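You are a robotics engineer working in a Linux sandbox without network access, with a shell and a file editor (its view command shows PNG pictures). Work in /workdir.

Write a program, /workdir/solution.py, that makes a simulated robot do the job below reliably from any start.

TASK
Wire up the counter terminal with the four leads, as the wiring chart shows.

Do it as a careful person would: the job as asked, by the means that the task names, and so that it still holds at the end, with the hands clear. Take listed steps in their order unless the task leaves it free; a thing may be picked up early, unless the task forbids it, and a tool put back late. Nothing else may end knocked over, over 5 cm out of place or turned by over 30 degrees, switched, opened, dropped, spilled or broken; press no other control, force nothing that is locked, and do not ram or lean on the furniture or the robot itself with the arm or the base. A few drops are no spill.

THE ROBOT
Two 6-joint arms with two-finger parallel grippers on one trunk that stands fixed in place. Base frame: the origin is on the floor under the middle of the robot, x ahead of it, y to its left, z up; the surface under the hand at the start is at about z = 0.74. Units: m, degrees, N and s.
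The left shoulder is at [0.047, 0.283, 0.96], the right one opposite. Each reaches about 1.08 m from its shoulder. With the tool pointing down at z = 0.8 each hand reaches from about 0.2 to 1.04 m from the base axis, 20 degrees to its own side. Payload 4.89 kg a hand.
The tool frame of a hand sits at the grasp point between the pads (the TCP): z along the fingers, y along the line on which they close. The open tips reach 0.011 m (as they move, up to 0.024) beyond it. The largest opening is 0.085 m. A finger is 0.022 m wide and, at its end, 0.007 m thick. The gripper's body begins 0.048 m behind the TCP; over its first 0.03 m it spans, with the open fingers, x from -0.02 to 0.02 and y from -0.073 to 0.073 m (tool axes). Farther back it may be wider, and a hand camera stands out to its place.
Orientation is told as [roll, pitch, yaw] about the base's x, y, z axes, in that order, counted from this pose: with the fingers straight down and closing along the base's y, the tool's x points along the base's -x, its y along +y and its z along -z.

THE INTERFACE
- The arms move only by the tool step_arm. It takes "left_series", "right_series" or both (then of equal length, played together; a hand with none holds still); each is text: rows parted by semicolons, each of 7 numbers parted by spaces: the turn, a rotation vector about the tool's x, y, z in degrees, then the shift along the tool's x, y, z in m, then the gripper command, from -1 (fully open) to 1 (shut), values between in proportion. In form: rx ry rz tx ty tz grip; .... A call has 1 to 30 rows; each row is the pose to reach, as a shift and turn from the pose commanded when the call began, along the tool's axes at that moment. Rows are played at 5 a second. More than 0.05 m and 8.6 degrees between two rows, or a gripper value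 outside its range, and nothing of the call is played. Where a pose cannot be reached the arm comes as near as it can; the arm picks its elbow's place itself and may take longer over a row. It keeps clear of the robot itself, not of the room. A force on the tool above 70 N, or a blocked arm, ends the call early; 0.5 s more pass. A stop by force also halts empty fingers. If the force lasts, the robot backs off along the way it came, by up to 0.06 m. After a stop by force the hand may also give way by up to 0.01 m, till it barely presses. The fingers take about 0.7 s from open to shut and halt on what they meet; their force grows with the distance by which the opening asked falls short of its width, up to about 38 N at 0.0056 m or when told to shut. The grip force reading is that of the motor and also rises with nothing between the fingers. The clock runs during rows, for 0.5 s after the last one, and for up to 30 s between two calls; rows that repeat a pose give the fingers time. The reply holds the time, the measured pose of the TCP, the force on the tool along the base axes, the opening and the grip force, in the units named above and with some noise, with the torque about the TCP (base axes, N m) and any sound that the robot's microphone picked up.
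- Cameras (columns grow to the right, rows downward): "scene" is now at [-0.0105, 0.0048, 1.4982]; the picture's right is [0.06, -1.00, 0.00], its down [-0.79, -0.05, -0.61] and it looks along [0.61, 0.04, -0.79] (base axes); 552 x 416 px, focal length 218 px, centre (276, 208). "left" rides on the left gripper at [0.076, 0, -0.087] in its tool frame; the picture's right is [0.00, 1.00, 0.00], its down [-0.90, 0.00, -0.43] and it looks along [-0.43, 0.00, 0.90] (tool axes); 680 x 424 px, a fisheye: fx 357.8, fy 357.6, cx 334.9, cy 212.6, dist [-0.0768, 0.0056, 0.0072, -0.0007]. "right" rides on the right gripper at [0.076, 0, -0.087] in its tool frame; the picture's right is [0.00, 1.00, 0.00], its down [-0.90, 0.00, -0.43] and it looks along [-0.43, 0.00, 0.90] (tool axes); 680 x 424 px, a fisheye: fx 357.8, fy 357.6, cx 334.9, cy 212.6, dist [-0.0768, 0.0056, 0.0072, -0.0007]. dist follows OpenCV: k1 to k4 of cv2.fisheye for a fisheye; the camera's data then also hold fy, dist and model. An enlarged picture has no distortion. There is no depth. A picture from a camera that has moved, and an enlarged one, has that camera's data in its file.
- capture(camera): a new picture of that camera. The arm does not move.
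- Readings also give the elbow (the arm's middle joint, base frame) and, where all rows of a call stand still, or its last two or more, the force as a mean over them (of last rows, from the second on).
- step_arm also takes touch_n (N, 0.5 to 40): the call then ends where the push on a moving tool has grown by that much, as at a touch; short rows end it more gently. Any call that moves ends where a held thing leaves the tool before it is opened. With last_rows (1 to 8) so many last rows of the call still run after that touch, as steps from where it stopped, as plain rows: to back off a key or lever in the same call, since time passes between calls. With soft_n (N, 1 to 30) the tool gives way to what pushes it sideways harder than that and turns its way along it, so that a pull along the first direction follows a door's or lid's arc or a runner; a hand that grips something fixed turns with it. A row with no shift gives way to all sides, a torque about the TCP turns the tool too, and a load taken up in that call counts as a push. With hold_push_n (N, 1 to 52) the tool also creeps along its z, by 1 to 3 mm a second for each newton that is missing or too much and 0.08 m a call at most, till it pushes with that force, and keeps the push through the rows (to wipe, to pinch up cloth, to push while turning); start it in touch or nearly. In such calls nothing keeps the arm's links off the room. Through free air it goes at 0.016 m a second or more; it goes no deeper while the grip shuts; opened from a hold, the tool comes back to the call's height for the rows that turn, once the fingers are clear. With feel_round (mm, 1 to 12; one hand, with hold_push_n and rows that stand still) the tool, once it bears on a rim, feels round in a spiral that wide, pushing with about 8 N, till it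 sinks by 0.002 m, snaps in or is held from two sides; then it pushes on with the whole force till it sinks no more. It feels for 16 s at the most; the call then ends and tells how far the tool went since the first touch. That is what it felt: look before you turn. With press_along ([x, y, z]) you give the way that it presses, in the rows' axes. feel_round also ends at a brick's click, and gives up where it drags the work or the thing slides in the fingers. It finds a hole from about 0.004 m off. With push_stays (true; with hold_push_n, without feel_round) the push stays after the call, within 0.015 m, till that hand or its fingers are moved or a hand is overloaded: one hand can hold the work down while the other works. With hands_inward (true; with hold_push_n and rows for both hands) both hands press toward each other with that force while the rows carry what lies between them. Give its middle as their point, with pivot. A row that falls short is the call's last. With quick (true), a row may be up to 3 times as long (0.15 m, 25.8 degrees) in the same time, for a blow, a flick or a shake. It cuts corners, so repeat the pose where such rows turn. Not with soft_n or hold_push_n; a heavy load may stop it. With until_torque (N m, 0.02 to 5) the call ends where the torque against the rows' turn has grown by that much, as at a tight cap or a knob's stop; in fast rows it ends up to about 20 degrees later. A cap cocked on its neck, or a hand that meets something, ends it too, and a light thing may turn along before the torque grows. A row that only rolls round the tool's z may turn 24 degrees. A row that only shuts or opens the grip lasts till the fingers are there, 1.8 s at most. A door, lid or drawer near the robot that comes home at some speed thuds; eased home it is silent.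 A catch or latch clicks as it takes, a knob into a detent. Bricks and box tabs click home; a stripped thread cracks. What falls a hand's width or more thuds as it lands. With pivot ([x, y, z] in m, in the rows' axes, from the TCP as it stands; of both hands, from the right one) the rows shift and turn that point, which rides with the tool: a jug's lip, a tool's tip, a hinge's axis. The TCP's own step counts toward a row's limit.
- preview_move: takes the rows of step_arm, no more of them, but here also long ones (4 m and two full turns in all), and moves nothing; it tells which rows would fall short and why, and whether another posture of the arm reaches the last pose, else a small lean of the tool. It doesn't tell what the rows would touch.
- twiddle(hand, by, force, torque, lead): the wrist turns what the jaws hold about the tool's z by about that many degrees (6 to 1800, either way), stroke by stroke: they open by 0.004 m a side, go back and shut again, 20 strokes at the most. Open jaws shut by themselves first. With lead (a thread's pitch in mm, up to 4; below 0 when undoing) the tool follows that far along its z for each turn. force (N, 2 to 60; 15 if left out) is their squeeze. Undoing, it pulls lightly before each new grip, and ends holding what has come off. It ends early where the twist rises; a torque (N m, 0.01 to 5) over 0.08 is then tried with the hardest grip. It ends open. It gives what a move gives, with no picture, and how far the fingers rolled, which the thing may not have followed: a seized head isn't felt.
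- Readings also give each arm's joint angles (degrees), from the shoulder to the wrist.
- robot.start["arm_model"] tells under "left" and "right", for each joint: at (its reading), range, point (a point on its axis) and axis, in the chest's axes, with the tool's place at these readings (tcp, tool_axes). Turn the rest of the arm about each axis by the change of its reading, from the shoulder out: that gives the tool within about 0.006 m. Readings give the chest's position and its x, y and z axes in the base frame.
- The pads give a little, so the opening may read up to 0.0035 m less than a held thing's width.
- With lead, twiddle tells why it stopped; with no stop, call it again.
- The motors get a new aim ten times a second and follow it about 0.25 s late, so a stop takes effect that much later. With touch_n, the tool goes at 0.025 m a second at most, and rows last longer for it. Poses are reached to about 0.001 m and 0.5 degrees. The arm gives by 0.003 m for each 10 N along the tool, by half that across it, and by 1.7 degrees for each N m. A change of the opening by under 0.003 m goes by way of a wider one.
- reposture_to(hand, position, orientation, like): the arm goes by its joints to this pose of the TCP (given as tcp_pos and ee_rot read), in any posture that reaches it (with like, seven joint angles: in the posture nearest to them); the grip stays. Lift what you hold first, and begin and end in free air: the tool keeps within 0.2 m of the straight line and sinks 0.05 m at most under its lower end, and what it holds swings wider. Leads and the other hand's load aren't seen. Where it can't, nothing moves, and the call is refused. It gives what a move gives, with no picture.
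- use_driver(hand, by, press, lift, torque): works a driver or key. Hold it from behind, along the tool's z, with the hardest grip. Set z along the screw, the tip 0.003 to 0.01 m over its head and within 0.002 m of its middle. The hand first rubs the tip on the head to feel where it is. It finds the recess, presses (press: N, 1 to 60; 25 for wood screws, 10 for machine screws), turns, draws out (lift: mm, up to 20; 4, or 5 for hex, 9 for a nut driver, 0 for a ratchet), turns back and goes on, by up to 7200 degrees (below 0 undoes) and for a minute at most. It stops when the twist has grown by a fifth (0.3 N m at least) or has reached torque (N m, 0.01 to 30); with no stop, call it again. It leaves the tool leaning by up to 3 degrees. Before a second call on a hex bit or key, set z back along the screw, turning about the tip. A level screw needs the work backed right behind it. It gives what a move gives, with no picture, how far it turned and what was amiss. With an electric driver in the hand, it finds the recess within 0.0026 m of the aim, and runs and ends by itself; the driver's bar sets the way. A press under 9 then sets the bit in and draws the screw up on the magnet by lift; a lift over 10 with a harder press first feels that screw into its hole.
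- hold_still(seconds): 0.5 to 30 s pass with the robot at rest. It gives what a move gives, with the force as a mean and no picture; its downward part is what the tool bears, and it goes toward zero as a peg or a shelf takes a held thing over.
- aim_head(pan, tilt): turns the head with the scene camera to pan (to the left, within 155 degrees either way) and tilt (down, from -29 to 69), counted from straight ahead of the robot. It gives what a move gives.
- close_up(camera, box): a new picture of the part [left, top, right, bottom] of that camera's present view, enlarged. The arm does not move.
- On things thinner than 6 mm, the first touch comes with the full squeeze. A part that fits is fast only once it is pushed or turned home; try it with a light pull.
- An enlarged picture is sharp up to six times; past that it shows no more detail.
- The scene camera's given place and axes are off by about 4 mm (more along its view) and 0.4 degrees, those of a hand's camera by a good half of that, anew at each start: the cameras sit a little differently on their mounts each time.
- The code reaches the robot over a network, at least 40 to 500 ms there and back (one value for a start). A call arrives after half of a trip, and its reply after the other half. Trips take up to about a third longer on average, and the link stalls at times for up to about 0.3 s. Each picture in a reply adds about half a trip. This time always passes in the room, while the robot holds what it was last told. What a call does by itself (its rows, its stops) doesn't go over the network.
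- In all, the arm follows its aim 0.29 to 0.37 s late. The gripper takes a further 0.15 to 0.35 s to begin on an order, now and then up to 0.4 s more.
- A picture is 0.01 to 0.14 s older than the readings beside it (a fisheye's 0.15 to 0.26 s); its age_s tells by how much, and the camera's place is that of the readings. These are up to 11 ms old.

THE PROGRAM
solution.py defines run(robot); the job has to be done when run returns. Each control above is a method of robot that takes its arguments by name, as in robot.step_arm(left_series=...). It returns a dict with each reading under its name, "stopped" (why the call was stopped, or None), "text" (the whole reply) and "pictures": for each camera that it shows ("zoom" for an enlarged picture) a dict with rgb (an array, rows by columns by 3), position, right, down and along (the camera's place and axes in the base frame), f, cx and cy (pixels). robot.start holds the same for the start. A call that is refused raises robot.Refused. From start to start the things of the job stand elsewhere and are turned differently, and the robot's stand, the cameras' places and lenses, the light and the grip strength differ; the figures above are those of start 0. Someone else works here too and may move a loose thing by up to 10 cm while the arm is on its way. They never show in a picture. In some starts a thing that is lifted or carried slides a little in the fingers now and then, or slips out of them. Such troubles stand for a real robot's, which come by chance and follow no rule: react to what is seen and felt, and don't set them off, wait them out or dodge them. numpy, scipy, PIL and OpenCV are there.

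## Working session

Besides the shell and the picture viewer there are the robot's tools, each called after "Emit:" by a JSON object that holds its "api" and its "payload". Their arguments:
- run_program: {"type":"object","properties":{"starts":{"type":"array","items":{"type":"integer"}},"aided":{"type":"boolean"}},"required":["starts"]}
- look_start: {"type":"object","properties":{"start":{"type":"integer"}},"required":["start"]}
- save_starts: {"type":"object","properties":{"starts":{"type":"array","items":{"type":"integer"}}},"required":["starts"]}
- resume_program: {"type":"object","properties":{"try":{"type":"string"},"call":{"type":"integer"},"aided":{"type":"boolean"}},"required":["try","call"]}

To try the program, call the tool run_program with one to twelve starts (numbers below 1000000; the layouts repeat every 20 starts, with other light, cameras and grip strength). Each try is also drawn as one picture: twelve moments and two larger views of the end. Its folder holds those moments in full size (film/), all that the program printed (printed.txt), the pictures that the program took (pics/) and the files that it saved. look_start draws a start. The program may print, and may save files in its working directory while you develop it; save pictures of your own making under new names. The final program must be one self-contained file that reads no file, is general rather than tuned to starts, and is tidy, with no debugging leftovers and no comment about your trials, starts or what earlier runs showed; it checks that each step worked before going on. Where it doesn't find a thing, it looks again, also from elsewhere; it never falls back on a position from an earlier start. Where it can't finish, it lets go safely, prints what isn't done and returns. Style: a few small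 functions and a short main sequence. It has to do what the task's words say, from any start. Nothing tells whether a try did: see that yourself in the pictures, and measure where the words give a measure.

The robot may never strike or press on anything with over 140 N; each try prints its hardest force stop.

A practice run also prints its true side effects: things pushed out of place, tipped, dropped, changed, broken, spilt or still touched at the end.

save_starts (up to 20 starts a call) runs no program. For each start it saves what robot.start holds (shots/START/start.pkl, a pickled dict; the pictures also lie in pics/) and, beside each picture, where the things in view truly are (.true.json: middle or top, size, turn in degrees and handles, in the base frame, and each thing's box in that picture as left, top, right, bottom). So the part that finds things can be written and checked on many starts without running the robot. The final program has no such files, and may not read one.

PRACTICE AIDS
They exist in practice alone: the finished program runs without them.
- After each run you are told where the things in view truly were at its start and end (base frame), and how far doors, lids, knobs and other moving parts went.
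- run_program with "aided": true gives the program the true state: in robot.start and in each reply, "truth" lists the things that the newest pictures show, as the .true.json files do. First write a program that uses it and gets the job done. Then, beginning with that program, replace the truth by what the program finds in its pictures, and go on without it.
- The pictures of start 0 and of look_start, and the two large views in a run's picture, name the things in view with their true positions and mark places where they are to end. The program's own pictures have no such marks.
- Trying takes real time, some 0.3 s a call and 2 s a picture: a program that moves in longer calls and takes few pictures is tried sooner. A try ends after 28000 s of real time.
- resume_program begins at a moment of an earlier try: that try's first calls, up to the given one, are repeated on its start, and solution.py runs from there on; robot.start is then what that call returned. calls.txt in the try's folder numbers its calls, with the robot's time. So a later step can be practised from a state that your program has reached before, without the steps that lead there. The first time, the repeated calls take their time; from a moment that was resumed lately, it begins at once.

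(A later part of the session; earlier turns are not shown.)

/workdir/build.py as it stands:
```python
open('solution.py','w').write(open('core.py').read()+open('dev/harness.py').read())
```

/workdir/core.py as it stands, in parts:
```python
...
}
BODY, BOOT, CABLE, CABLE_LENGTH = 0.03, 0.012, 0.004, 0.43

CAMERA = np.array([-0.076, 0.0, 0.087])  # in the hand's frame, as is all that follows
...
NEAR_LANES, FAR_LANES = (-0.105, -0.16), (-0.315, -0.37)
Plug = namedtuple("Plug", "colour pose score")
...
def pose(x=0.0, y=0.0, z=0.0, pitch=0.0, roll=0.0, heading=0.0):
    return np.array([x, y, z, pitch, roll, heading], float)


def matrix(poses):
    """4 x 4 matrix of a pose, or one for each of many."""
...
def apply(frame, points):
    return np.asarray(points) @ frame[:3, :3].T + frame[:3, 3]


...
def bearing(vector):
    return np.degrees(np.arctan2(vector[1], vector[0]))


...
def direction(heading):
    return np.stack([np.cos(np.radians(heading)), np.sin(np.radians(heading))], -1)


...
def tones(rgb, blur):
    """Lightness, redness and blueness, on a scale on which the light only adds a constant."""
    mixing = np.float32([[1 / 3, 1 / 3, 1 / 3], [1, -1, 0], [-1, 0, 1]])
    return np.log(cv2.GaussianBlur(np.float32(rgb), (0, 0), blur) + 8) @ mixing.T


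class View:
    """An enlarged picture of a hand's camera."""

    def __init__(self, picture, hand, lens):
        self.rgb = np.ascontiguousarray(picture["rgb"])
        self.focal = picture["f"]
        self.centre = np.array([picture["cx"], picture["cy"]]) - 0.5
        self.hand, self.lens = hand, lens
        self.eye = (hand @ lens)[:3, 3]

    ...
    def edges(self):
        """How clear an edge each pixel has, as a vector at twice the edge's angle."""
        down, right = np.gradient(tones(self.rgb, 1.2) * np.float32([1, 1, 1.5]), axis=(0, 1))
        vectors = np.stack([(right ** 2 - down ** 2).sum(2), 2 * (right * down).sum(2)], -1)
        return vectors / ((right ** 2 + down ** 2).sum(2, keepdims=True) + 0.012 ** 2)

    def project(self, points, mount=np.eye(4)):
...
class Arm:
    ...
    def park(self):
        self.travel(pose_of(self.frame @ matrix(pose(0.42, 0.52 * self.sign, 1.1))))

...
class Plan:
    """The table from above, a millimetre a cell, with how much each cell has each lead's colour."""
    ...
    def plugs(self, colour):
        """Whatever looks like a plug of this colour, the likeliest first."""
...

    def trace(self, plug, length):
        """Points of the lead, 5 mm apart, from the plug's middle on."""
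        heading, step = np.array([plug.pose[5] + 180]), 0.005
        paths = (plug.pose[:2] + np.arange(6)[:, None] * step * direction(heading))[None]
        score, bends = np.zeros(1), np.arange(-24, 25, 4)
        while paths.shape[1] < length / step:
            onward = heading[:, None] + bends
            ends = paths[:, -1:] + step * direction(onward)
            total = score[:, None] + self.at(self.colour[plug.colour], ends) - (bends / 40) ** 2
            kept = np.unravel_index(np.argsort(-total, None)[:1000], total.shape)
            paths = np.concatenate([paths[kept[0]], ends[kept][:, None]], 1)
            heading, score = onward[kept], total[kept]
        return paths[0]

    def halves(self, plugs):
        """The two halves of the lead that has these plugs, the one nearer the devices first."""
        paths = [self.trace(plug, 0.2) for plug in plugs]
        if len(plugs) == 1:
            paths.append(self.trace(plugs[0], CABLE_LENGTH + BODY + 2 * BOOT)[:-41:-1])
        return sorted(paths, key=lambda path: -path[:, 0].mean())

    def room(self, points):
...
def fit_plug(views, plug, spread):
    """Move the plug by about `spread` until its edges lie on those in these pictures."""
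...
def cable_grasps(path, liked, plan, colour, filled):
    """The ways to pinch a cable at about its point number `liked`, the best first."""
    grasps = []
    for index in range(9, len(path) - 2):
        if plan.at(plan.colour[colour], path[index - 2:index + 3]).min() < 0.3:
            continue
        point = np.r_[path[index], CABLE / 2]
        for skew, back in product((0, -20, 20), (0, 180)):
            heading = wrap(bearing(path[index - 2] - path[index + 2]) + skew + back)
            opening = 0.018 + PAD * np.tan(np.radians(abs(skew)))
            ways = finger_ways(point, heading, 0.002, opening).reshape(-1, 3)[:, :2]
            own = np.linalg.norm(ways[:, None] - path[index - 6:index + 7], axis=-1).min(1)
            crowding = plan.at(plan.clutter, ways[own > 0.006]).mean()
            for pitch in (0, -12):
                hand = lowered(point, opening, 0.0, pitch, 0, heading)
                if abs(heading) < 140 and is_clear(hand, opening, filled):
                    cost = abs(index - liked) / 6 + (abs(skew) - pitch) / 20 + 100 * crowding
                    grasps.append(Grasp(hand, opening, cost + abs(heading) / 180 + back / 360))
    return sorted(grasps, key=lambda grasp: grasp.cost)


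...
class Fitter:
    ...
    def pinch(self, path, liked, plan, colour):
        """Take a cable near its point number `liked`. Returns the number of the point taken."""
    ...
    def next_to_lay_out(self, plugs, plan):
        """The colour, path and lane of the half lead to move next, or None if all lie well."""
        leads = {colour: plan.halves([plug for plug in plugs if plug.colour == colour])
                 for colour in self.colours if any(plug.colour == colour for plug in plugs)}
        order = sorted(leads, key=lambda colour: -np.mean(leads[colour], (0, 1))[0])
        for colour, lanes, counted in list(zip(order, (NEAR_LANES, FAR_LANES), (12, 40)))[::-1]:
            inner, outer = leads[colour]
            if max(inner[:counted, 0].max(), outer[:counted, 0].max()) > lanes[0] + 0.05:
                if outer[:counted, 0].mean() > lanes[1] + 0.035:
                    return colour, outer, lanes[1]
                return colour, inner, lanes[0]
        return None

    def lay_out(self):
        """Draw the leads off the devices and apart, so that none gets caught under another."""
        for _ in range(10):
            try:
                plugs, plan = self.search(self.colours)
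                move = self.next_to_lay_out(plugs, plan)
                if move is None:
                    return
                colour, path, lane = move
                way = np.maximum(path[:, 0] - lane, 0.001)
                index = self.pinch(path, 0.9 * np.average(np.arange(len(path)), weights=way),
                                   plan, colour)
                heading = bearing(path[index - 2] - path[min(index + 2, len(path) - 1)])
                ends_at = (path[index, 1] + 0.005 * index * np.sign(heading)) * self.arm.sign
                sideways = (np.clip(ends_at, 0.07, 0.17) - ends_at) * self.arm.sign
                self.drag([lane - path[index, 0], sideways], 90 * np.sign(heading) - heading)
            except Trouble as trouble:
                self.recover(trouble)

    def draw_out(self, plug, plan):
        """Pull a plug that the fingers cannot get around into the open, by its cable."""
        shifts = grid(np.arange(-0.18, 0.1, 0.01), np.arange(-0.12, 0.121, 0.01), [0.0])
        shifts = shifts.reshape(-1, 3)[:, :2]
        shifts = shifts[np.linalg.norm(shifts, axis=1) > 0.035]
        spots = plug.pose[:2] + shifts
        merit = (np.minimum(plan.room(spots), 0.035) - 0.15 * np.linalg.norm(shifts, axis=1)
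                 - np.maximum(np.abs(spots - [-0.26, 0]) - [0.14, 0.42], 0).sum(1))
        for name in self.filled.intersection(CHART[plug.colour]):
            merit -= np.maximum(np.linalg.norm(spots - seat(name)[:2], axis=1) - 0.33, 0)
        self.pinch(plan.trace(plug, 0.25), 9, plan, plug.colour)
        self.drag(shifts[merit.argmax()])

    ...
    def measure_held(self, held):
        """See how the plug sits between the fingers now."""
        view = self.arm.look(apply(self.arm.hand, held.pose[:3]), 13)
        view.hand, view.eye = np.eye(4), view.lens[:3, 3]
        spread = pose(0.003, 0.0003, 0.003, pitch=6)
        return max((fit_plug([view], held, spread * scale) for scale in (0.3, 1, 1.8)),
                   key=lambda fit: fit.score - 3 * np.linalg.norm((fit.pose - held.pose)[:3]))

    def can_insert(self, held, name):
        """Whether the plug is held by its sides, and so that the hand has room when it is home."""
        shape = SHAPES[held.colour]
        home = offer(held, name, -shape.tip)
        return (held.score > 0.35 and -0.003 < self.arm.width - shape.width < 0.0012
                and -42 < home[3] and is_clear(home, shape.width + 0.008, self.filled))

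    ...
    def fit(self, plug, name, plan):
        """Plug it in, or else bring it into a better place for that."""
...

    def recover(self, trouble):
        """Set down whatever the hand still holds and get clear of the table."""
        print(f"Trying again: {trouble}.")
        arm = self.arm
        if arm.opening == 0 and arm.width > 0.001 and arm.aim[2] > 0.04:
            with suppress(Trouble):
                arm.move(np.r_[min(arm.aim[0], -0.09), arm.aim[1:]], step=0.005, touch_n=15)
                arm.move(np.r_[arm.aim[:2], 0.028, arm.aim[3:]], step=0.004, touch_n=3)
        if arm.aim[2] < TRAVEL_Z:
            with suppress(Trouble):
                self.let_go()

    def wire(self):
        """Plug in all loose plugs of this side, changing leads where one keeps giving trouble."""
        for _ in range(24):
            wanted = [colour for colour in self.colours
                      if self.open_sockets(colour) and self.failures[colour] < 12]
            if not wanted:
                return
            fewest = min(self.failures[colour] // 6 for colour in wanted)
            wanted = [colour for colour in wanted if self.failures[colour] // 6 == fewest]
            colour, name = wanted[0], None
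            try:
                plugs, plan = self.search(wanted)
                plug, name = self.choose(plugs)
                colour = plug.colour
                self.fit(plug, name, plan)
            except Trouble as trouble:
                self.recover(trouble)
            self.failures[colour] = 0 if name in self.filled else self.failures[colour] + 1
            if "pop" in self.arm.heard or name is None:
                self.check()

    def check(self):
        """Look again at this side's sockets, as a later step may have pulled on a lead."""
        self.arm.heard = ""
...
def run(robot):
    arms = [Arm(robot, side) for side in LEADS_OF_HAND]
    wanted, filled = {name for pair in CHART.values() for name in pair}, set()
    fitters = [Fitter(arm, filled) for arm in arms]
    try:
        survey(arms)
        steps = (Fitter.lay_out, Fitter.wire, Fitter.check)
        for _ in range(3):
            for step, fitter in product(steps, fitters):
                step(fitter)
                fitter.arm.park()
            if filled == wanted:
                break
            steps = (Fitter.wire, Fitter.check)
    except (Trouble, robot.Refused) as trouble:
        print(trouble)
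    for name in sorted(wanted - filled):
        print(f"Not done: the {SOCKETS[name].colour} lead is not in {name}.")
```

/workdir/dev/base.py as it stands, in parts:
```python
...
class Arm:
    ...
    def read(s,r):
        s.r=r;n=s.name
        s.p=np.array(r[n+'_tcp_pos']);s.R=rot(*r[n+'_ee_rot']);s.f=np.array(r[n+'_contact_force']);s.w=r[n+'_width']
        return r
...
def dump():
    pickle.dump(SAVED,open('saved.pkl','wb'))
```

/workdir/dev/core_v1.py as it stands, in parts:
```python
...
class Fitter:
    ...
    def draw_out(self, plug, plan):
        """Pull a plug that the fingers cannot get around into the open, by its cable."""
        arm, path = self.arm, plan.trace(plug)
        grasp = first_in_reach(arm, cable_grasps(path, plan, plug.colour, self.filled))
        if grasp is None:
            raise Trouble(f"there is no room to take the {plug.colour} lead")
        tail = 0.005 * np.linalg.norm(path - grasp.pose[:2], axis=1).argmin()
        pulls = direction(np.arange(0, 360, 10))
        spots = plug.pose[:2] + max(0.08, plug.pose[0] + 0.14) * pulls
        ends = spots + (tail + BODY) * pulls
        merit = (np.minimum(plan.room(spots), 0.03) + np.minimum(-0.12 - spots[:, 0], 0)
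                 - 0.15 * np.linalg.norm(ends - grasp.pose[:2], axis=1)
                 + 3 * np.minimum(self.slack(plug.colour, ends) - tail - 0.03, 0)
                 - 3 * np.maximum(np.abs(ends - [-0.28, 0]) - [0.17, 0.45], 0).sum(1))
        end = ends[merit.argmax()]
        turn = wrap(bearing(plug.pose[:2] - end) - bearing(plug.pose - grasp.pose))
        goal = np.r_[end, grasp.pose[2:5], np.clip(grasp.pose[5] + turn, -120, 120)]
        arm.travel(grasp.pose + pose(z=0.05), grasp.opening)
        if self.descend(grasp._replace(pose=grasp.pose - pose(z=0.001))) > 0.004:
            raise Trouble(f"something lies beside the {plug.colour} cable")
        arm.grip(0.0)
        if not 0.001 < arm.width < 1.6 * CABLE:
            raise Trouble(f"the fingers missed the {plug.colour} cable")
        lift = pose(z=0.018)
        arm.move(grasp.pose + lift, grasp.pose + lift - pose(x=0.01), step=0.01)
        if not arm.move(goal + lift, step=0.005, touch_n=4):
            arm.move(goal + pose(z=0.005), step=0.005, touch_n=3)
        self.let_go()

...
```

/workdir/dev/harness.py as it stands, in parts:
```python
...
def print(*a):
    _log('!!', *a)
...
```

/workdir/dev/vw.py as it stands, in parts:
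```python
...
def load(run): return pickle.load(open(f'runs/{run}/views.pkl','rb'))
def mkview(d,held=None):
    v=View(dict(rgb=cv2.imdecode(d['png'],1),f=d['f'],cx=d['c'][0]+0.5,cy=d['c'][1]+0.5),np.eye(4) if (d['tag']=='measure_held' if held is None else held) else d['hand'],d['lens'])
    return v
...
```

View /workdir/v/a.png

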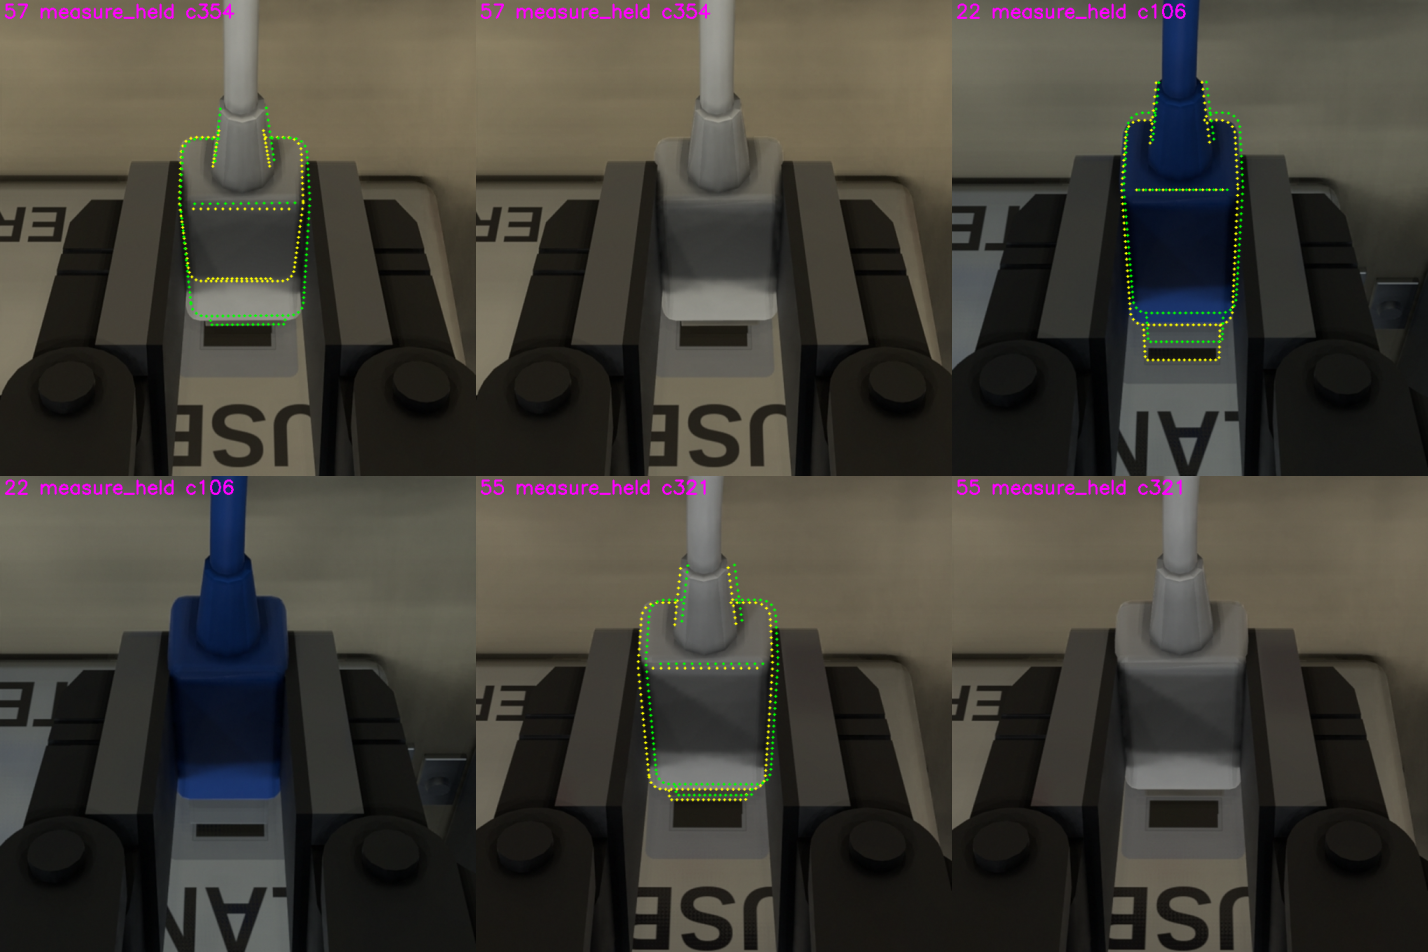

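```bash
cd /workdir && cat dev/t4.py; ls -la dev; du -sh runs
```

```text
from dev.vw import *
import time,glob
cv2.setNumThreads(1)
S=pickle.load(open('dev/set.pkl','rb'))
def tipz(p): return apply(matrix(pose(pitch=-20))@matrix(p),[0.025,0,0])
kind=sys.argv[1];r=np.random.default_rng(1);E=[];bad=[];t=time.time()
for s in S[kind]:
    f=s[3];vs=[mkview(d) for d in s[2]];pl=Plug(f['plug'][0],f['plug'][1],0);T=f['true']
    if kind=='held':
        if s[2][0]['hand'][2,3]<0.045:continue
        pl=pl._replace(pose=pl.pose+r.uniform(-1,1,6)*pose(0.004,0,0.003,8));sp=pose(0.003,0.0003,0.003,pitch=6)
        o=max((fit_plug(vs,pl,sp*k) for k in(.3,1,1.8)),key=lambda fit: fit.score - 3 * np.linalg.norm((fit.pose - pl.pose)[:3]))
    else:
        try:o=locate(vs,pl)
        except Trouble: print('trouble',s[:2]);continue
    e=o.pose-T
    if kind=='held': e[:3]=tipz(o.pose)-tipz(T)
    e[:3]*=1000;E.append(np.r_[e[[0,2,3,4]],o.score,list(SHAPES).index(pl.colour)])
    if abs(e[2])>2.5 or abs(e[3])>5 or abs(e[4])>10:bad.append((s[0][9:],s[1],pl.colour[:3],E[-1][:4].round().astype(int).tolist(),round(float(o.score),2)))
E=np.array(E)
print(kind,' | '.join('%s m%s s%s sc%.2f'%(c[:3],np.median(E[E[:,5]==k,:3],0),np.subtract(*np.percentile(E[E[:,5]==k,1:3],[84,16],0))/2,np.percentile(E[E[:,5]==k,4],20)) for k,c in enumerate(SHAPES)),'bad',len(bad),'/',len(E),(time.time()-t)/len(E),bad)
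if kind=='held':
    A={0:[],1:[]}
    for run in sorted(glob.glob('runs/012_*')):
        for d in load(run[5:]):
            if d['tag']=='is_home':
                f=d['fits'][0];o=fit_plug([mkview(d)],Plug(f['plug'][0],f['plug'][1],0),pose(0.002,0.001,0.0005,1,0,3))
                A[int(np.linalg.norm((f['true']-f['plug'][1])[:3])<0.008)].append((o.score,1000*(o.pose[0]+.015),1000*(f['true'][0]+.015)))
    print(np.sort(np.array(A[0])[:,0]*100));a=np.array(A[1]);print(np.sort(a[:,0]*100)[:8],np.percentile(a[:,1],[0,2,5,10,50,100]),np.percentile(a[:,2],[0,2,5,10,50,100]))
total 158636
drwxr-xr-x 2 agent agent      4096 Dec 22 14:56 .
drwxr-xr-x 9 agent agent      4096 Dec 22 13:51 ..
-rw-r--r-- 1 agent agent      1427 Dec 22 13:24 base.py
-rw-r--r-- 1 agent agent       930 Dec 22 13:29 cam.py
-rw-r--r-- 1 agent agent      1364 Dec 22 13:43 col.py
-rw-r--r-- 1 agent agent     43829 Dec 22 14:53 core_v1.py
-rw-r--r-- 1 agent agent      5619 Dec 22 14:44 fit2.py
-rw-r--r-- 1 agent agent      1130 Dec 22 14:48 fit3.py
-rw-r--r-- 1 agent agent      2131 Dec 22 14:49 fit4.py
-rw-r--r-- 1 agent agent      3689 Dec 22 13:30 geo.py
-rw-r--r-- 1 agent agent      5461 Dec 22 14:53 harness.py
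-rwxr-xr-x 1 agent agent       348 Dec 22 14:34 lg.sh
-rw-r--r-- 1 agent agent       655 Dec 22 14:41 mkset.py
-rw-r--r-- 1 agent agent       177 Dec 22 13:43 rows.py
-rw-r--r-- 1 agent agent 162303451 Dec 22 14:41 set.pkl
-rw-r--r-- 1 agent agent       974 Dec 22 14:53 sm.py
-rw-r--r-- 1 agent agent      1451 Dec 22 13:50 t1.py
-rw-r--r-- 1 agent agent       779 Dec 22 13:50 t2.py
-rw-r--r-- 1 agent agent       518 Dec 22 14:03 t3.py
-rw-r--r-- 1 agent agent      1909 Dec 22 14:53 t4.py
-rw-r--r-- 1 agent agent       448 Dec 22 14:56 t5.py
-rw-r--r-- 1 agent agent      1430 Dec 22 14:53 vw.py
-rw-r--r-- 1 agent agent       872 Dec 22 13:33 zoom.py
2.5G	runs
```

```bash
cd /workdir && cat > dev/mkheld.py <<'E'
from dev.vw import *
import glob
S=pickle.load(open('dev/set.pkl','rb'))
H=[]
for s in S['held']:
    d=s[2][0]
    if d['hand'][2,3]>=0.045 and abs(s[3]['true'][4])<10: H.append(('tab',s[0][9:],s[1],d,s[3]['plug'][0],s[3]['true']))
for run in sorted(glob.glob('runs/013_*')):
    for i,d in enumerate(load(run[5:])):
        if d['tag']=='measure_held' and abs(d['fits'][0]['true'][4])<10: H.append(('dev',run[9:],i,d,d['fits'][0]['plug'][0],d['fits'][0]['true']))
from collections import Counter
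print(Counter((h[0],h[4]) for h in H))
c=Counter();K=[]
for h in H:
    c[h[0],h[4]]+=1
    if c[h[0],h[4]]<=(30 if h[4]=='white' else 16):K.append(h)
pickle.dump(K,open('dev/held.pkl','wb'));print(len(K))
E
python3 -m dev.mkheld
cat > dev/t6.py <<'E'
from dev.vw import *
import time
cv2.setNumThreads(1)
K=float(sys.argv[1]);SL=float(sys.argv[2])
def edges(self):
    t=tones(self.rgb, 1.2) * np.float32([1, 1, 1.5])
    down, right = np.gradient(t, axis=(0, 1))
    soft=sum(cv2.GaussianBlur(g,(0,0),SL)**2 for g in (down,right)).sum(2,keepdims=True)
    vectors = np.stack([(right ** 2 - down ** 2).sum(2), 2 * (right * down).sum(2)], -1)
    return vectors / (np.maximum((right ** 2 + down ** 2).sum(2, keepdims=True),K*soft) + 0.012 ** 2)
H=pickle.load(open('dev/held.pkl','rb'))
def tipz(p): return apply(matrix(pose(pitch=-20))@matrix(p),[0.025,0,0])
r=np.random.default_rng(1);R=[]
for bg,run,i,d,col,T in H:
    v=mkview(d,True);v.edges=edges(v)
    for slide in (0,1):
        p=T*[1,0,1,1,0,0]+r.normal(size=6)*pose(.0007,0,.0009,1.3)+slide*r.uniform(-1,1,6)*pose(.005,0,.004,10)
        pl=Plug(col,p,0);sp=pose(0.003,0.0003,0.003,pitch=6)
        fits=[fit_plug([v],pl,sp*k) for k in(.25,1,1.8)]
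        R.append(dict(bg=bg,col=col,slide=slide,run=run,i=i,sc=[f.score for f in fits],d=[f.pose-p for f in fits],ez=[1000*(tipz(f.pose)-tipz(T))[2] for f in fits],ep=[f.pose[3]-T[3] for f in fits]))
pickle.dump(R,open(f'dev/R_{K}_{SL}.pkl','wb'))
E
cat > dev/t7.py <<'E'
import pickle,sys,numpy as np
for f in sys.argv[2:]:
  R=pickle.load(open(f,'rb'))
  for m in map(float,sys.argv[1].split(',')):
    s=''
    for bg in('tab','dev'):
      for sl in(0,1):
        s+=f' |{bg}{sl}'
        for col in('black','blue','red','white'):
            E=[]
            for r in R:
                if (r['bg'],r['slide'],r['col'])==(bg,sl,col):
                    k=np.argmax([sc-m*np.linalg.norm(d[:4]/[.003,1,.003,6]) for sc,d in zip(r['sc'],r['d'])]);E.append((r['ez'][k],r['ep'][k]))
            E=np.abs(E);s+=' %d/%d'%((E[:,0]>3).sum(),(E[:,1]>5).sum())
    print(f[4:-4],m,s)
E
(python3 -m dev.t6 0 4 & python3 -m dev.t6 4 4; wait; python3 -m dev.t6 8 6 & python3 -m dev.t6 5 6; wait); python3 dev/t7.py 0.005,0.02,0.04 dev/R_*
```

```text
Counter({('tab', 'white'): 29, ('dev', 'white'): 26, ('tab', 'red'): 21, ('tab', 'black'): 20, ('dev', 'red'): 18, ('dev', 'black'): 17, ('dev', 'blue'): 16, ('tab', 'blue'): 15})
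150
R_0.0_4.0 0.005  |tab0 0/0 0/0 0/0 0/2 |tab1 0/0 0/0 0/0 5/4 |dev0 0/0 0/0 2/2 19/19 |dev1 0/0 0/1 1/1 19/19
R_0.0_4.0 0.02  |tab0 0/0 0/0 0/0 0/2 |tab1 0/0 0/0 0/0 5/4 |dev0 0/0 0/0 1/1 16/16 |dev1 0/0 0/1 1/1 16/16
R_0.0_4.0 0.04  |tab0 0/0 0/0 0/0 0/2 |tab1 0/0 0/0 0/0 3/4 |dev0 0/0 0/0 0/0 11/11 |dev1 0/0 1/2 1/1 14/14
R_4.0_4.0 0.005  |tab0 0/0 0/1 0/0 2/0 |tab1 0/0 0/0 0/0 6/4 |dev0 0/0 1/1 0/0 3/2 |dev1 1/1 1/2 0/0 4/3
R_4.0_4.0 0.02  |tab0 0/0 0/0 0/0 1/0 |tab1 0/0 0/0 0/0 6/4 |dev0 0/0 1/1 0/0 3/2 |dev1 1/1 1/2 0/0 3/3
R_4.0_4.0 0.04  |tab0 0/0 0/0 0/0 1/0 |tab1 0/0 0/0 0/0 4/4 |dev0 0/0 1/1 0/0 3/2 |dev1 1/1 1/2 0/0 3/3
R_5.0_6.0 0.005  |tab0 0/0 0/1 0/0 1/0 |tab1 0/0 0/0 0/0 6/4 |dev0 0/0 0/0 0/0 2/1 |dev1 0/0 0/0 0/0 4/3
R_5.0_6.0 0.02  |tab0 0/0 0/1 0/0 1/0 |tab1 0/0 0/0 0/0 6/4 |dev0 0/0 0/0 0/0 2/1 |dev1 0/0 0/0 0/0 3/3
R_5.0_6.0 0.04  |tab0 0/0 0/0 0/0 1/0 |tab1 0/0 0/0 0/0 5/4 |dev0 0/0 0/0 0/0 2/1 |dev1 0/0 0/0 0/0 3/3
R_8.0_6.0 0.005  |tab0 0/0 0/1 0/0 3/1 |tab1 0/0 0/0 0/0 5/4 |dev0 0/0 0/0 0/0 1/0 |dev1 0/0 0/0 0/0 1/0
R_8.0_6.0 0.02  |tab0 0/0 0/1 0/0 0/0 |tab1 0/0 0/0 0/0 5/4 |dev0 0/0 0/0 0/0 1/0 |dev1 0/0 0/0 0/0 1/0
R_8.0_6.0 0.04  |tab0 0/0 0/1 0/0 0/0 |tab1 0/0 0/0 0/0 3/4 |dev0 0/0 0/0 0/0 1/0 |dev1 0/0 0/0 0/0 1/0
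```

```bash
cd /workdir && rm dev/R_0* dev/R_4* dev/R_5*; (python3 -m dev.t6 14 6 & python3 -m dev.t6 14 8; wait; python3 -m dev.t6 25 6 & python3 -m dev.t6 25 10; wait); python3 dev/t7.py 0.01,0.03 dev/R_*; python3 - <<'E'
import pickle,numpy as np
np.set_printoptions(precision=2,suppress=True)
R=pickle.load(open('/workdir/dev/R_14.0_6.0.pkl','rb'))
for r in R:
    k=np.argmax([sc-.02*np.linalg.norm(d[:4]/[.003,1,.003,6]) for sc,d in zip(r['sc'],r['d'])])
    if abs(r['ez'][k])>3 or abs(r['ep'][k])>5: print(r['bg'],r['col'],r['slide'],r['run'],r['i'],np.array(r['sc']),np.round(r['ez']),np.round(r['ep']))
for bg in('tab','dev'):
  for col in('black','blue','red','white'):
    print(bg,col,np.percentile([max(r['sc']) for r in R if (r['bg'],r['col'])==(bg,col)],[0,20,50]),np.percentile([r['ez'][np.argmax(r['sc'])] for r in R if (r['bg'],r['col'])==(bg,col)],[10,50,90]))
E
```

```text
R_14.0_6.0 0.01  |tab0 0/0 0/0 0/0 1/0 |tab1 1/1 0/0 0/0 6/3 |dev0 0/0 0/0 0/0 1/0 |dev1 0/0 0/0 0/0 1/0
R_14.0_6.0 0.03  |tab0 0/0 0/0 0/0 0/0 |tab1 1/1 0/0 0/0 5/4 |dev0 0/0 0/0 0/0 1/0 |dev1 0/0 0/0 0/0 1/0
R_14.0_8.0 0.01  |tab0 0/0 0/0 0/0 3/1 |tab1 0/0 0/0 0/0 5/1 |dev0 0/0 0/0 0/0 1/0 |dev1 0/0 0/0 0/0 1/0
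R_14.0_8.0 0.03  |tab0 0/0 0/0 0/0 1/0 |tab1 0/0 0/0 0/0 4/3 |dev0 0/0 0/0 0/0 1/0 |dev1 0/0 0/0 0/0 1/0
R_25.0_10.0 0.01  |tab0 0/0 0/0 0/0 3/0 |tab1 1/1 0/0 0/0 7/3 |dev0 0/0 0/0 0/0 2/1 |dev1 0/0 0/0 0/0 1/0
R_25.0_10.0 0.03  |tab0 0/0 0/0 0/0 2/0 |tab1 1/1 0/0 0/0 6/4 |dev0 0/0 0/0 0/0 2/1 |dev1 0/0 0/0 0/0 1/0
R_25.0_6.0 0.01  |tab0 0/0 1/2 0/0 4/1 |tab1 1/1 3/3 1/1 7/4 |dev0 0/0 0/0 0/0 0/0 |dev1 0/1 0/0 1/1 0/0
R_25.0_6.0 0.03  |tab0 0/0 1/1 0/0 1/1 |tab1 1/1 3/3 0/0 7/6 |dev0 0/0 0/0 0/0 0/0 |dev1 0/1 0/0 1/1 0/0
R_8.0_6.0 0.01  |tab0 0/0 0/1 0/0 2/0 |tab1 0/0 0/0 0/0 5/4 |dev0 0/0 0/0 0/0 1/0 |dev1 0/0 0/0 0/0 1/0
R_8.0_6.0 0.03  |tab0 0/0 0/1 0/0 0/0 |tab1 0/0 0/0 0/0 3/4 |dev0 0/0 0/0 0/0 1/0 |dev1 0/0 0/0 0/0 1/0
tab black 1 2 36 [0.08 0.21 0.22] [ -3. -15. -16.] [10. 22. 22.]
tab white 1 6 102 [0.24 0.31 0.3 ] [3. 4. 4.] [-3. -8. -9.]
tab white 1 6 107 [0.19 0.26 0.26] [ 2. -6. -6.] [-10.   5.   5.]
tab white 1 6 108 [0.25 0.24 0.26] [-4.  1.  2.] [  2.  -7. -10.]
tab white 1 6 113 [0.22 0.29 0.28] [-3. -3. -5.] [ 5. -1. -0.]
tab white 1 6 129 [0.25 0.31 0.28] [-3. -5. -6.] [ 3.  3. -1.]
tab white 0 6 130 [0.25 0.27 0.27] [-0. -4. -4.] [-2.  2.  2.]
tab white 1 6 130 [0.26 0.26 0.24] [-3. -4. -4.] [6. 2. 1.]
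dev white 0 start9 63 [0.26 0.32 0.35] [1. 1. 3.] [ 0.  1. -4.]
dev white 1 start9 63 [0.27 0.35 0.35] [2. 3. 3.] [-4. -4. -4.]
tab black [0.22 0.27 0.29] [0.13 0.7  0.92]
tab blue [0.26 0.28 0.31] [-1.28 -0.3   0.77]
tab red [0.31 0.33 0.34] [-0.89  0.01  0.69]
tab white [0.26 0.31 0.34] [-2.45 -0.44  1.27]
dev black [0.29 0.3  0.32] [-0.03  0.59  1.07]
dev blue [0.27 0.29 0.31] [-1.2   0.25  1.27]
dev red [0.32 0.33 0.35] [-0.04  0.52  1.04]
dev white [0.29 0.35 0.37] [0.02 1.33 1.94]
```

```bash
cd /workdir && python3 - <<'E'
import pickle,numpy as np
np.set_printoptions(precision=2,suppress=True)
R=pickle.load(open('/workdir/dev/R_8.0_6.0.pkl','rb'))
for col in('black','blue','red','white'):
    print(col,np.percentile([max(r['sc']) for r in R if (r['bg'],r['col'])==('dev',col)],[0,20,50]),np.percentile([r['ez'][np.argmax(r['sc'])] for r in R if (r['bg'],r['col'])==('dev',col)],[10,50,90]))
E
ls runs/013_start17 runs/013_start17/film | head -40; cat mont.py; for r in 2 6 9 11 15 16 17; do grep search runs/013_start$r/log.txt | awk '{printf "%s ", $4}'; echo; done
```

```text
black [0.43 0.43 0.44] [0.06 0.62 1.11]
blue [0.41 0.44 0.46] [-1.07  0.26  1.32]
red [0.46 0.48 0.49] [0.13 0.83 1.16]
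white [0.4  0.43 0.46] [0.04 1.23 1.87]
runs/013_start17:
calls.txt
film
film.png
log.txt
pics
printed.txt
solution.py
views.pkl

runs/013_start17/film:
00_0s.png
01_48s.png
02_79s.png
03_119s.png
04_153s.png
05_220s.png
06_275s.png
07_381s.png
08_480s.png
09_664s.png
10_780s.png
11_831s.png
import sys,cv2,numpy as np
def mont(ims,cols,out,scale=1):
    ims=[cv2.imread(i) if isinstance(i,str) else i for i in ims]
    h=max(i.shape[0] for i in ims);w=max(i.shape[1] for i in ims)
    rows=(len(ims)+cols-1)//cols
    M=np.zeros((rows*h,cols*w,3),np.uint8)
    for k,i in enumerate(ims):
        if i.ndim==2: i=cv2.cvtColor(i,cv2.COLOR_GRAY2BGR)
        M[k//cols*h:k//cols*h+i.shape[0],k%cols*w:k%cols*w+i.shape[1]]=i
    if scale!=1: M=cv2.resize(M,None,fx=scale,fy=scale,interpolation=cv2.INTER_AREA if scale<1 else cv2.INTER_CUBIC)
    cv2.imwrite(out,M)
if __name__=='__main__':
    mont(sys.argv[4:],int(sys.argv[2]),sys.argv[1],float(sys.argv[3]))
13 14 15 16 17 18 19 20 21 22 27 32 37 42 47 52 57 
13 14 15 16 17 18 19 20 25 30 35 40 45 50 55 60 
13 14 15 16 17 18 19 20 21 22 23 24 29 34 39 44 49 54 60 
13 14 15 16 17 18 19 20 21 22 28 33 38 43 48 53 59 
13 14 15 16 17 18 19 20 21 22 27 32 37 42 47 52 57 
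13 14 15 16 17 18 19 24 29 34 39 41 46 51 56 
13 14 15 16 17 18 19 25 30 35 40 45 50 55 60 
```

```bash
cd /workdir && python3 -c "
import cv2,glob
print(cv2.imread(glob.glob('runs/013_start17/film/11*')[0]).shape, cv2.imread('runs/013_start17/film.png').shape)"; ls runs/013_start17/pics | tail -4; python3 dev/vw.py 4 0.5 013_start17 19 25 30 35 40 45 50 60 013_start2 20 25 30 35 40 45 50 55
```

```text
(400, 640, 3) (1000, 1280, 3)
425_zoom.json
425_zoom.png
427_scene.json
427_scene.png
```

View /workdir/v/a.png

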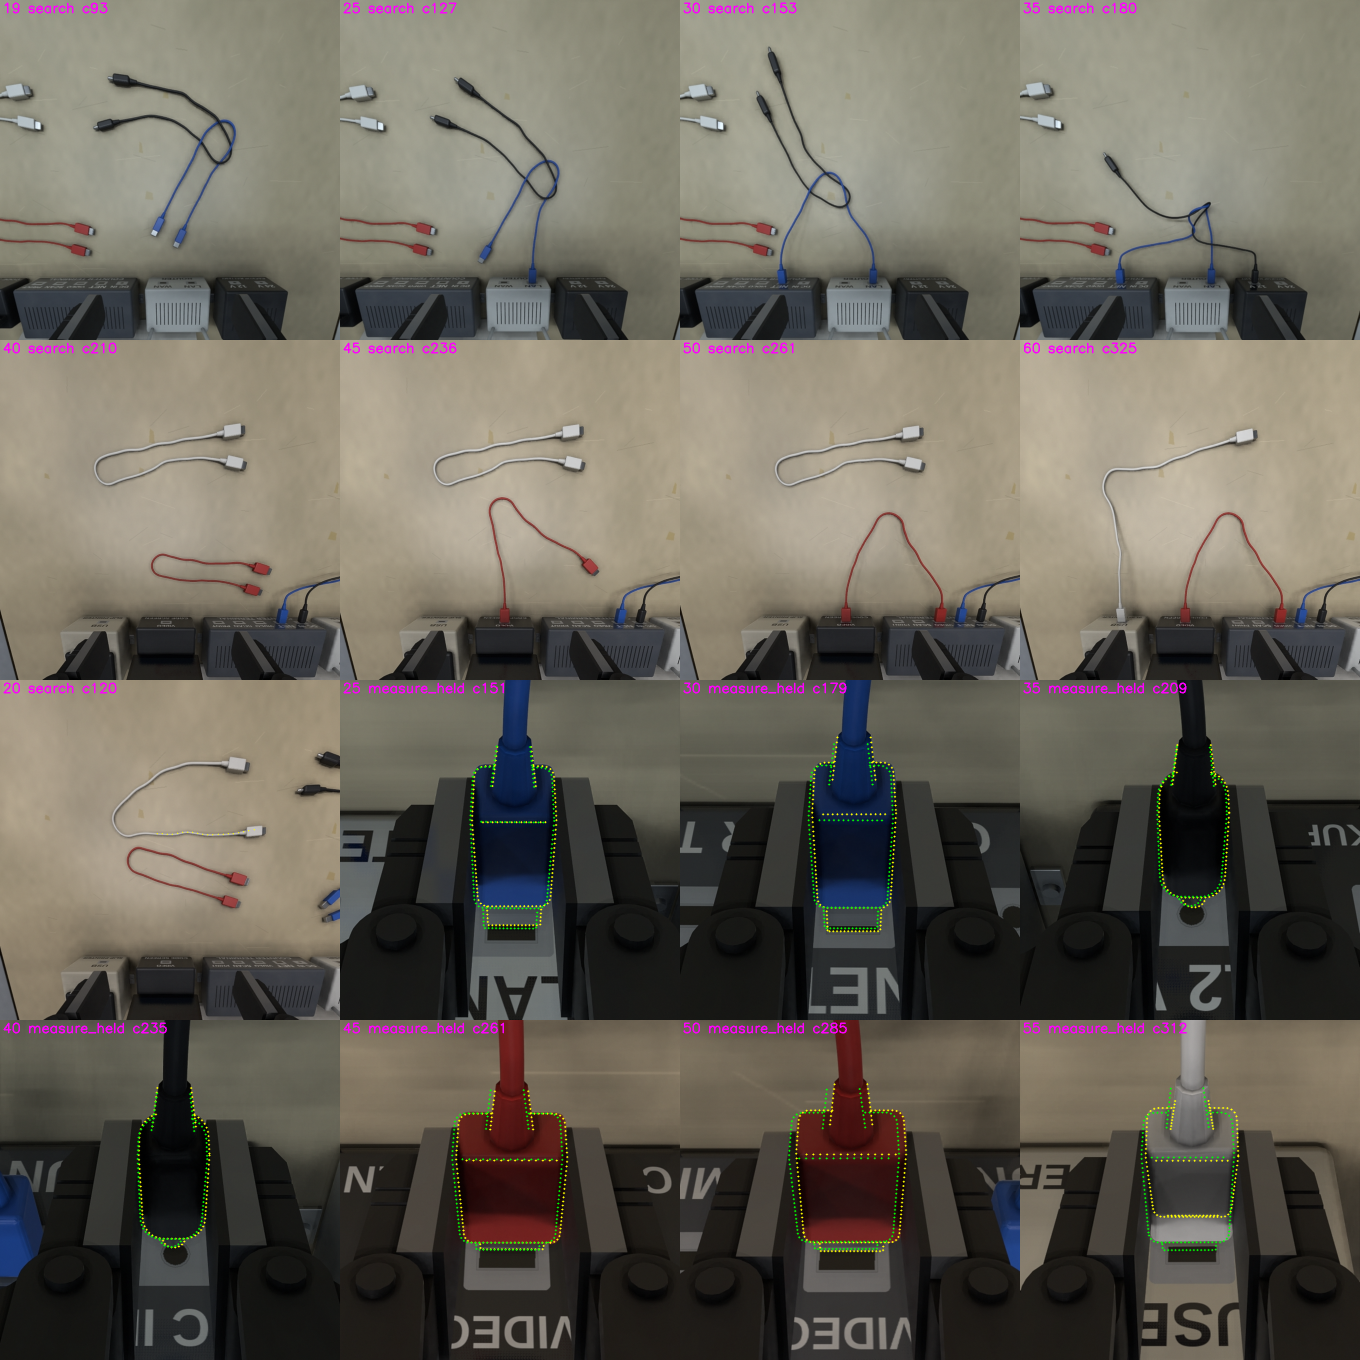

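View /workdir/runs/013_start17/film.png

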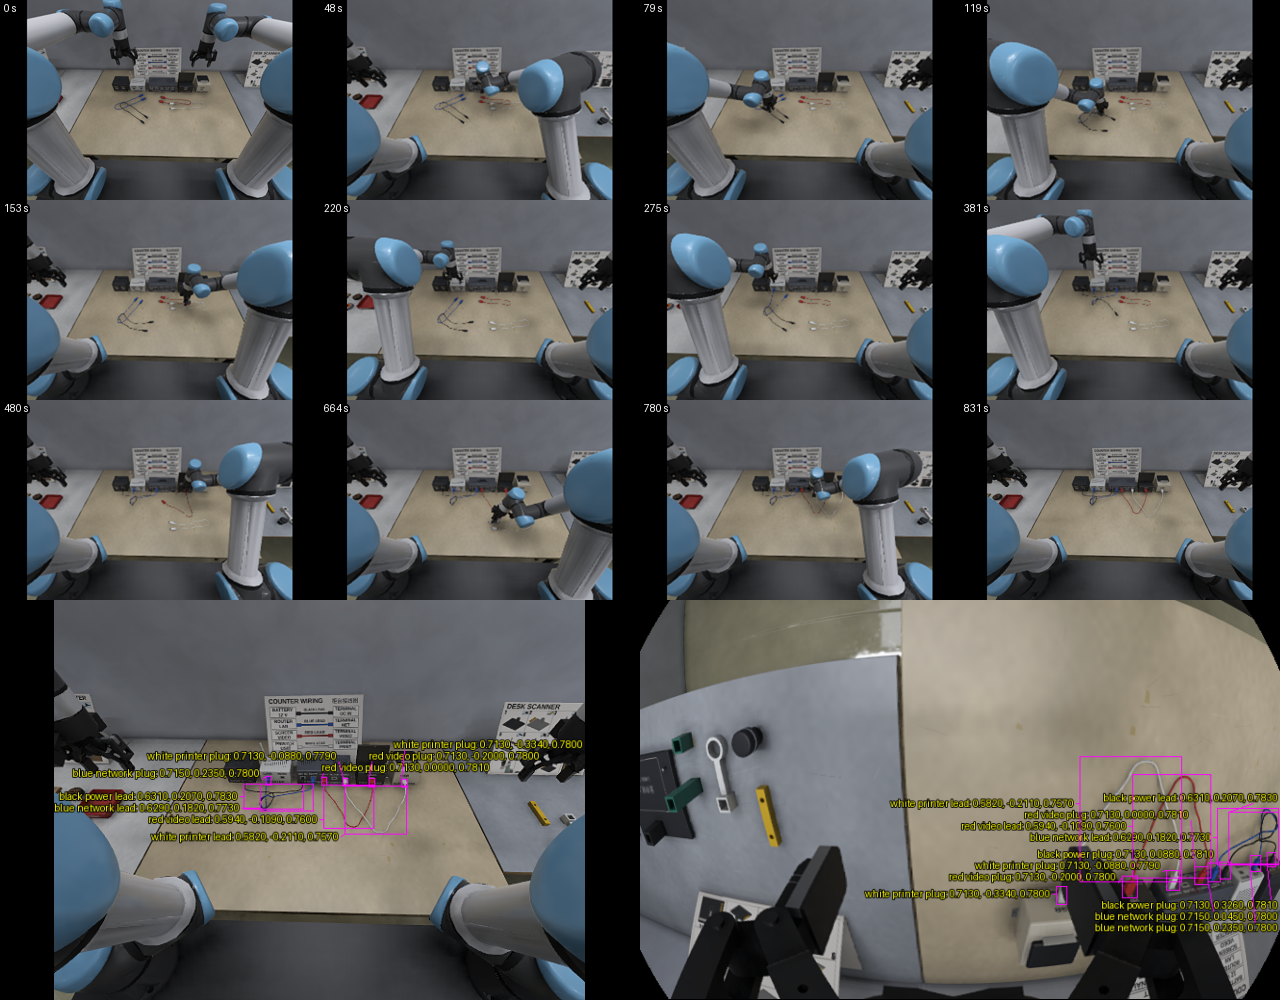

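```bash
cd /workdir && cp core.py dev/core_v2.py && python3 - <<'E'
s=open('core.py').read()
def rep(a,b):
    global s
    assert s.count(a)==1,(s.count(a),a)
    s=s.replace(a,b)
rep('''class View:
    """An enlarged''','''def edge_map(rgb, doubt=0):
    """How clear an edge each pixel has, as a vector at twice the edge's angle.

    `doubt` weighs against soft edges, as those of shadows are.
    """
    down, right = np.gradient(tones(rgb, 1.2) * np.float32([1, 1, 1.5]), axis=(0, 1))
    vectors = np.stack([(right ** 2 - down ** 2).sum(2), 2 * (right * down).sum(2)], -1)
    strength = (right ** 2 + down ** 2).sum(2)
    soft = sum(cv2.GaussianBlur(slope, (0, 0), 6) ** 2 for slope in (down, right)).sum(2)
    return vectors / (np.maximum(strength, doubt * soft)[..., None] + 0.012 ** 2)


class View:
    """An enlarged''')
rep('''        """How clear an edge each pixel has, as a vector at twice the edge's angle."""
        down, right = np.gradient(tones(self.rgb, 1.2) * np.float32([1, 1, 1.5]), axis=(0, 1))
        vectors = np.stack([(right ** 2 - down ** 2).sum(2), 2 * (right * down).sum(2)], -1)
        return vectors / ((right ** 2 + down ** 2).sum(2, keepdims=True) + 0.012 ** 2)
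''','''        return edge_map(self.rgb)
''')
rep('''        view.hand, view.eye = np.eye(4), view.lens[:3, 3]
        spread = pose(0.003, 0.0003, 0.003, pitch=6)
        return max((fit_plug([view], held, spread * scale) for scale in (0.3, 1, 1.8)),
                   key=lambda fit: fit.score - 3 * np.linalg.norm((fit.pose - held.pose)[:3]))
''','''        view.hand, view.eye, view.edges = np.eye(4), view.lens[:3, 3], edge_map(view.rgb, doubt=8)
        spread = pose(0.003, 0.0003, 0.003, pitch=6)

        def merit(fit):
            return fit.score - 0.02 * np.linalg.norm((fit.pose - held.pose)[SLIDES] / spread[SLIDES])

        return max((fit_plug([view], held, spread * scale) for scale in (0.25, 1, 1.8)), key=merit)
'''.replace('''            return fit.score - 0.02 * np.linalg.norm((fit.pose - held.pose)[SLIDES] / spread[SLIDES])
''','''            x, _, z, pitch = (fit.pose - held.pose)[:4] / spread[:4]
            return fit.score - 0.02 * np.linalg.norm([x, z, pitch])
'''))
rep("held.score > 0.35 and","held.score > 0.25 and")
rep("BODY, BOOT, CABLE, CABLE_LENGTH = 0.03, 0.012, 0.004, 0.43\n","BODY, BOOT, CABLE = 0.03, 0.012, 0.004\nSTEP, HALF = 0.005, 48  # a lead is traced in such steps, so many of them from a plug to its middle\n")
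rep('''    def trace(self, plug, length):
        """Points of the lead, 5 mm apart, from the plug's middle on."""
        heading, step = np.array([plug.pose[5] + 180]), 0.005
        paths = (plug.pose[:2] + np.arange(6)[:, None] * step * direction(heading))[None]
        score, bends = np.zeros(1), np.arange(-24, 25, 4)
        while paths.shape[1] < length / step:
            onward = heading[:, None] + bends
            ends = paths[:, -1:] + step * direction(onward)
''','''    def trace(self, plug, count=HALF + 10):
        """So many points of the lead, from the plug's middle on."""
        heading = np.array([plug.pose[5] + 180])
        paths = (plug.pose[:2] + np.arange(6)[:, None] * STEP * direction(heading))[None]
        score, bends = np.zeros(1), np.arange(-24, 25, 4)
        while paths.shape[1] < count:
            onward = heading[:, None] + bends
            ends = paths[:, -1:] + STEP * direction(onward)
''')
rep('''        """The two halves of the lead that has these plugs, the one nearer the devices first."""
        paths = [self.trace(plug, 0.2) for plug in plugs]
        if len(plugs) == 1:
            paths.append(self.trace(plugs[0], CABLE_LENGTH + BODY + 2 * BOOT)[:-41:-1])
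        return sorted(paths, key=lambda path: -path[:, 0].mean())
''','''        """A lead from each of its ends to past its middle, the half nearer the devices first."""
        paths = [self.trace(plug) for plug in plugs]
        if len(plugs) == 1:
            paths.append(self.trace(plugs[0], 2 * HALF)[::-1][:len(paths[0])])
        return sorted(paths, key=lambda path: -path[:HALF, 0].mean())
''')
rep("for pitch in (0, -12):","for pitch in (0, -12, -24):")
rep('''        for colour, lanes, counted in list(zip(order, (NEAR_LANES, FAR_LANES), (12, 40)))[::-1]:
''','''        aims = [(NEAR_LANES, 12), (FAR_LANES, HALF)]
        if not all(map(self.open_sockets, self.colours)):
            del aims[0]
        for colour, (lanes, counted) in list(zip(order, aims))[::-1]:
''')
rep('''                way = np.maximum(path[:, 0] - lane, 0.001)
                index = self.pinch(path, 0.9 * np.average(np.arange(len(path)), weights=way),
                                   plan, colour)
                heading = bearing(path[index - 2] - path[min(index + 2, len(path) - 1)])
                ends_at = (path[index, 1] + 0.005 * index * np.sign(heading)) * self.arm.sign
''','''                way = np.maximum(path[:HALF, 0] - lane, 0.001)
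                index = self.pinch(path, 0.8 * np.average(range(HALF), weights=way), plan, colour)
                straight = min(index, HALF - 14)
                heading = bearing(path[straight - 4] - path[straight + 4])
                ends_at = (path[index, 1] + STEP * index * np.sign(heading)) * self.arm.sign
''')
rep("plan.trace(plug, 0.25)","plan.trace(plug)")
rep('''            if "pop" in self.arm.heard or name is None:
                self.check()
''','''            if "pop" in self.arm.heard or name is None:
                self.check()
            if name in self.filled and sorted(map(len, map(self.open_sockets, self.colours))) == [0, 2]:
                self.lay_out()
''')
rep('''    except (Trouble, robot.Refused) as trouble:
        print(trouble)
''','''    except (Trouble, robot.Refused) as trouble:
        print(f"Giving up: {trouble}.")
        for fitter in fitters:
            with suppress(Trouble, robot.Refused):
                fitter.get_clear()
                fitter.arm.park()
''')
rep('''    def recover(self, trouble):
        """Set down whatever the hand still holds and get clear of the table."""
        print(f"Trying again: {trouble}.")
''','''    def get_clear(self):
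        """Set down whatever the hand still holds and get clear of the table."""
''')
rep('''    def wire(self):
''','''    def recover(self, trouble):
        print(f"Trying again: {trouble}.")
        self.get_clear()

    def wire(self):
''')
open('core.py','w').write(s)
E
python3 build.py; cat > dev/t8.py <<'E'
from dev.vw import *
import time
for run,i in (('013_start0',14),('013_start10',15)):
    d=load(run)[i];v=mkview(d);plan=Plan(v,[-.18,.19,0],(0.3,.32),.006)
    inner,outer=plan.halves(plan.plugs('blue'))
    t=time.time();g=cable_grasps(outer,18,plan,'blue',set());print(len(g),time.time()-t)
    for k in g[:4]:print(k.pose*[1e3,1e3,1e3,1,1,1],k.opening,k.cost)
    print(outer[40:]*1000)
E
python3 -m dev.t8 | tr -s ' \n' ' '
```

```text
64 0.3034491539001465 [-50.4 256.1 25.9 -24. 0. -58. ] 0.02600734515385645 3.3555555237664114 [-51.4 261. 25.9 -24. 0. -58. ] 0.02600734515385645 3.522222269905938 [-52.5 265.9 25.9 -24. 0. -58. ] 0.02600734515385645 3.688888777626885 [-53.5 270.8 25.9 -24. 0. -58. ] 0.02600734515385645 3.8555555237664114 [[-50.7 329.9] [-47.8 334. ] [-44.6 337.8] [-40.9 341.2] [-36.7 343.9] [-32.2 346.1] [-27.3 347. ] [-22.3 346.8] [-17.4 345.6] [-13.1 343.1] [ -9.4 339.8] [ -6.5 335.7] [ -4.4 331.2] [ -3.4 326.3] [ -3. 321.3] [ -3. 316.3] [ -3. 311.3] [ -3. 306.3]] 64 0.3035011291503906 [-52.4 246.6 25.9 -24. 0. -60. ] 0.02600734515385645 3.7000208695729575 [-53.6 251.4 25.9 -24. 0. -59. ] 0.02600734515385645 3.8611093864873434 [-54.8 256.2 25.9 -24. 0. -58. ] 0.02600734515385645 4.022222269905938 [-55.8 261.1 25.9 -24. 0. -58. ] 0.02600734515385645 4.188888777626885 [[-52.6 311.2] [-50.3 315.6] [-47.6 319.8] [-44.4 323.7] [-40.7 327. ] [-36.5 329.8] [-31.9 331.7] [-27. 332.5] [-22. 332.4] [-17.2 330.8] [-13.1 328. ] [ -9.6 324.4] [ -7. 320.2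] [ -4.6 315.8] [ -3.6 310.9] [ -3.2 305.9] [ -3.2 300.9] [ -3.2 295.9]] 
```

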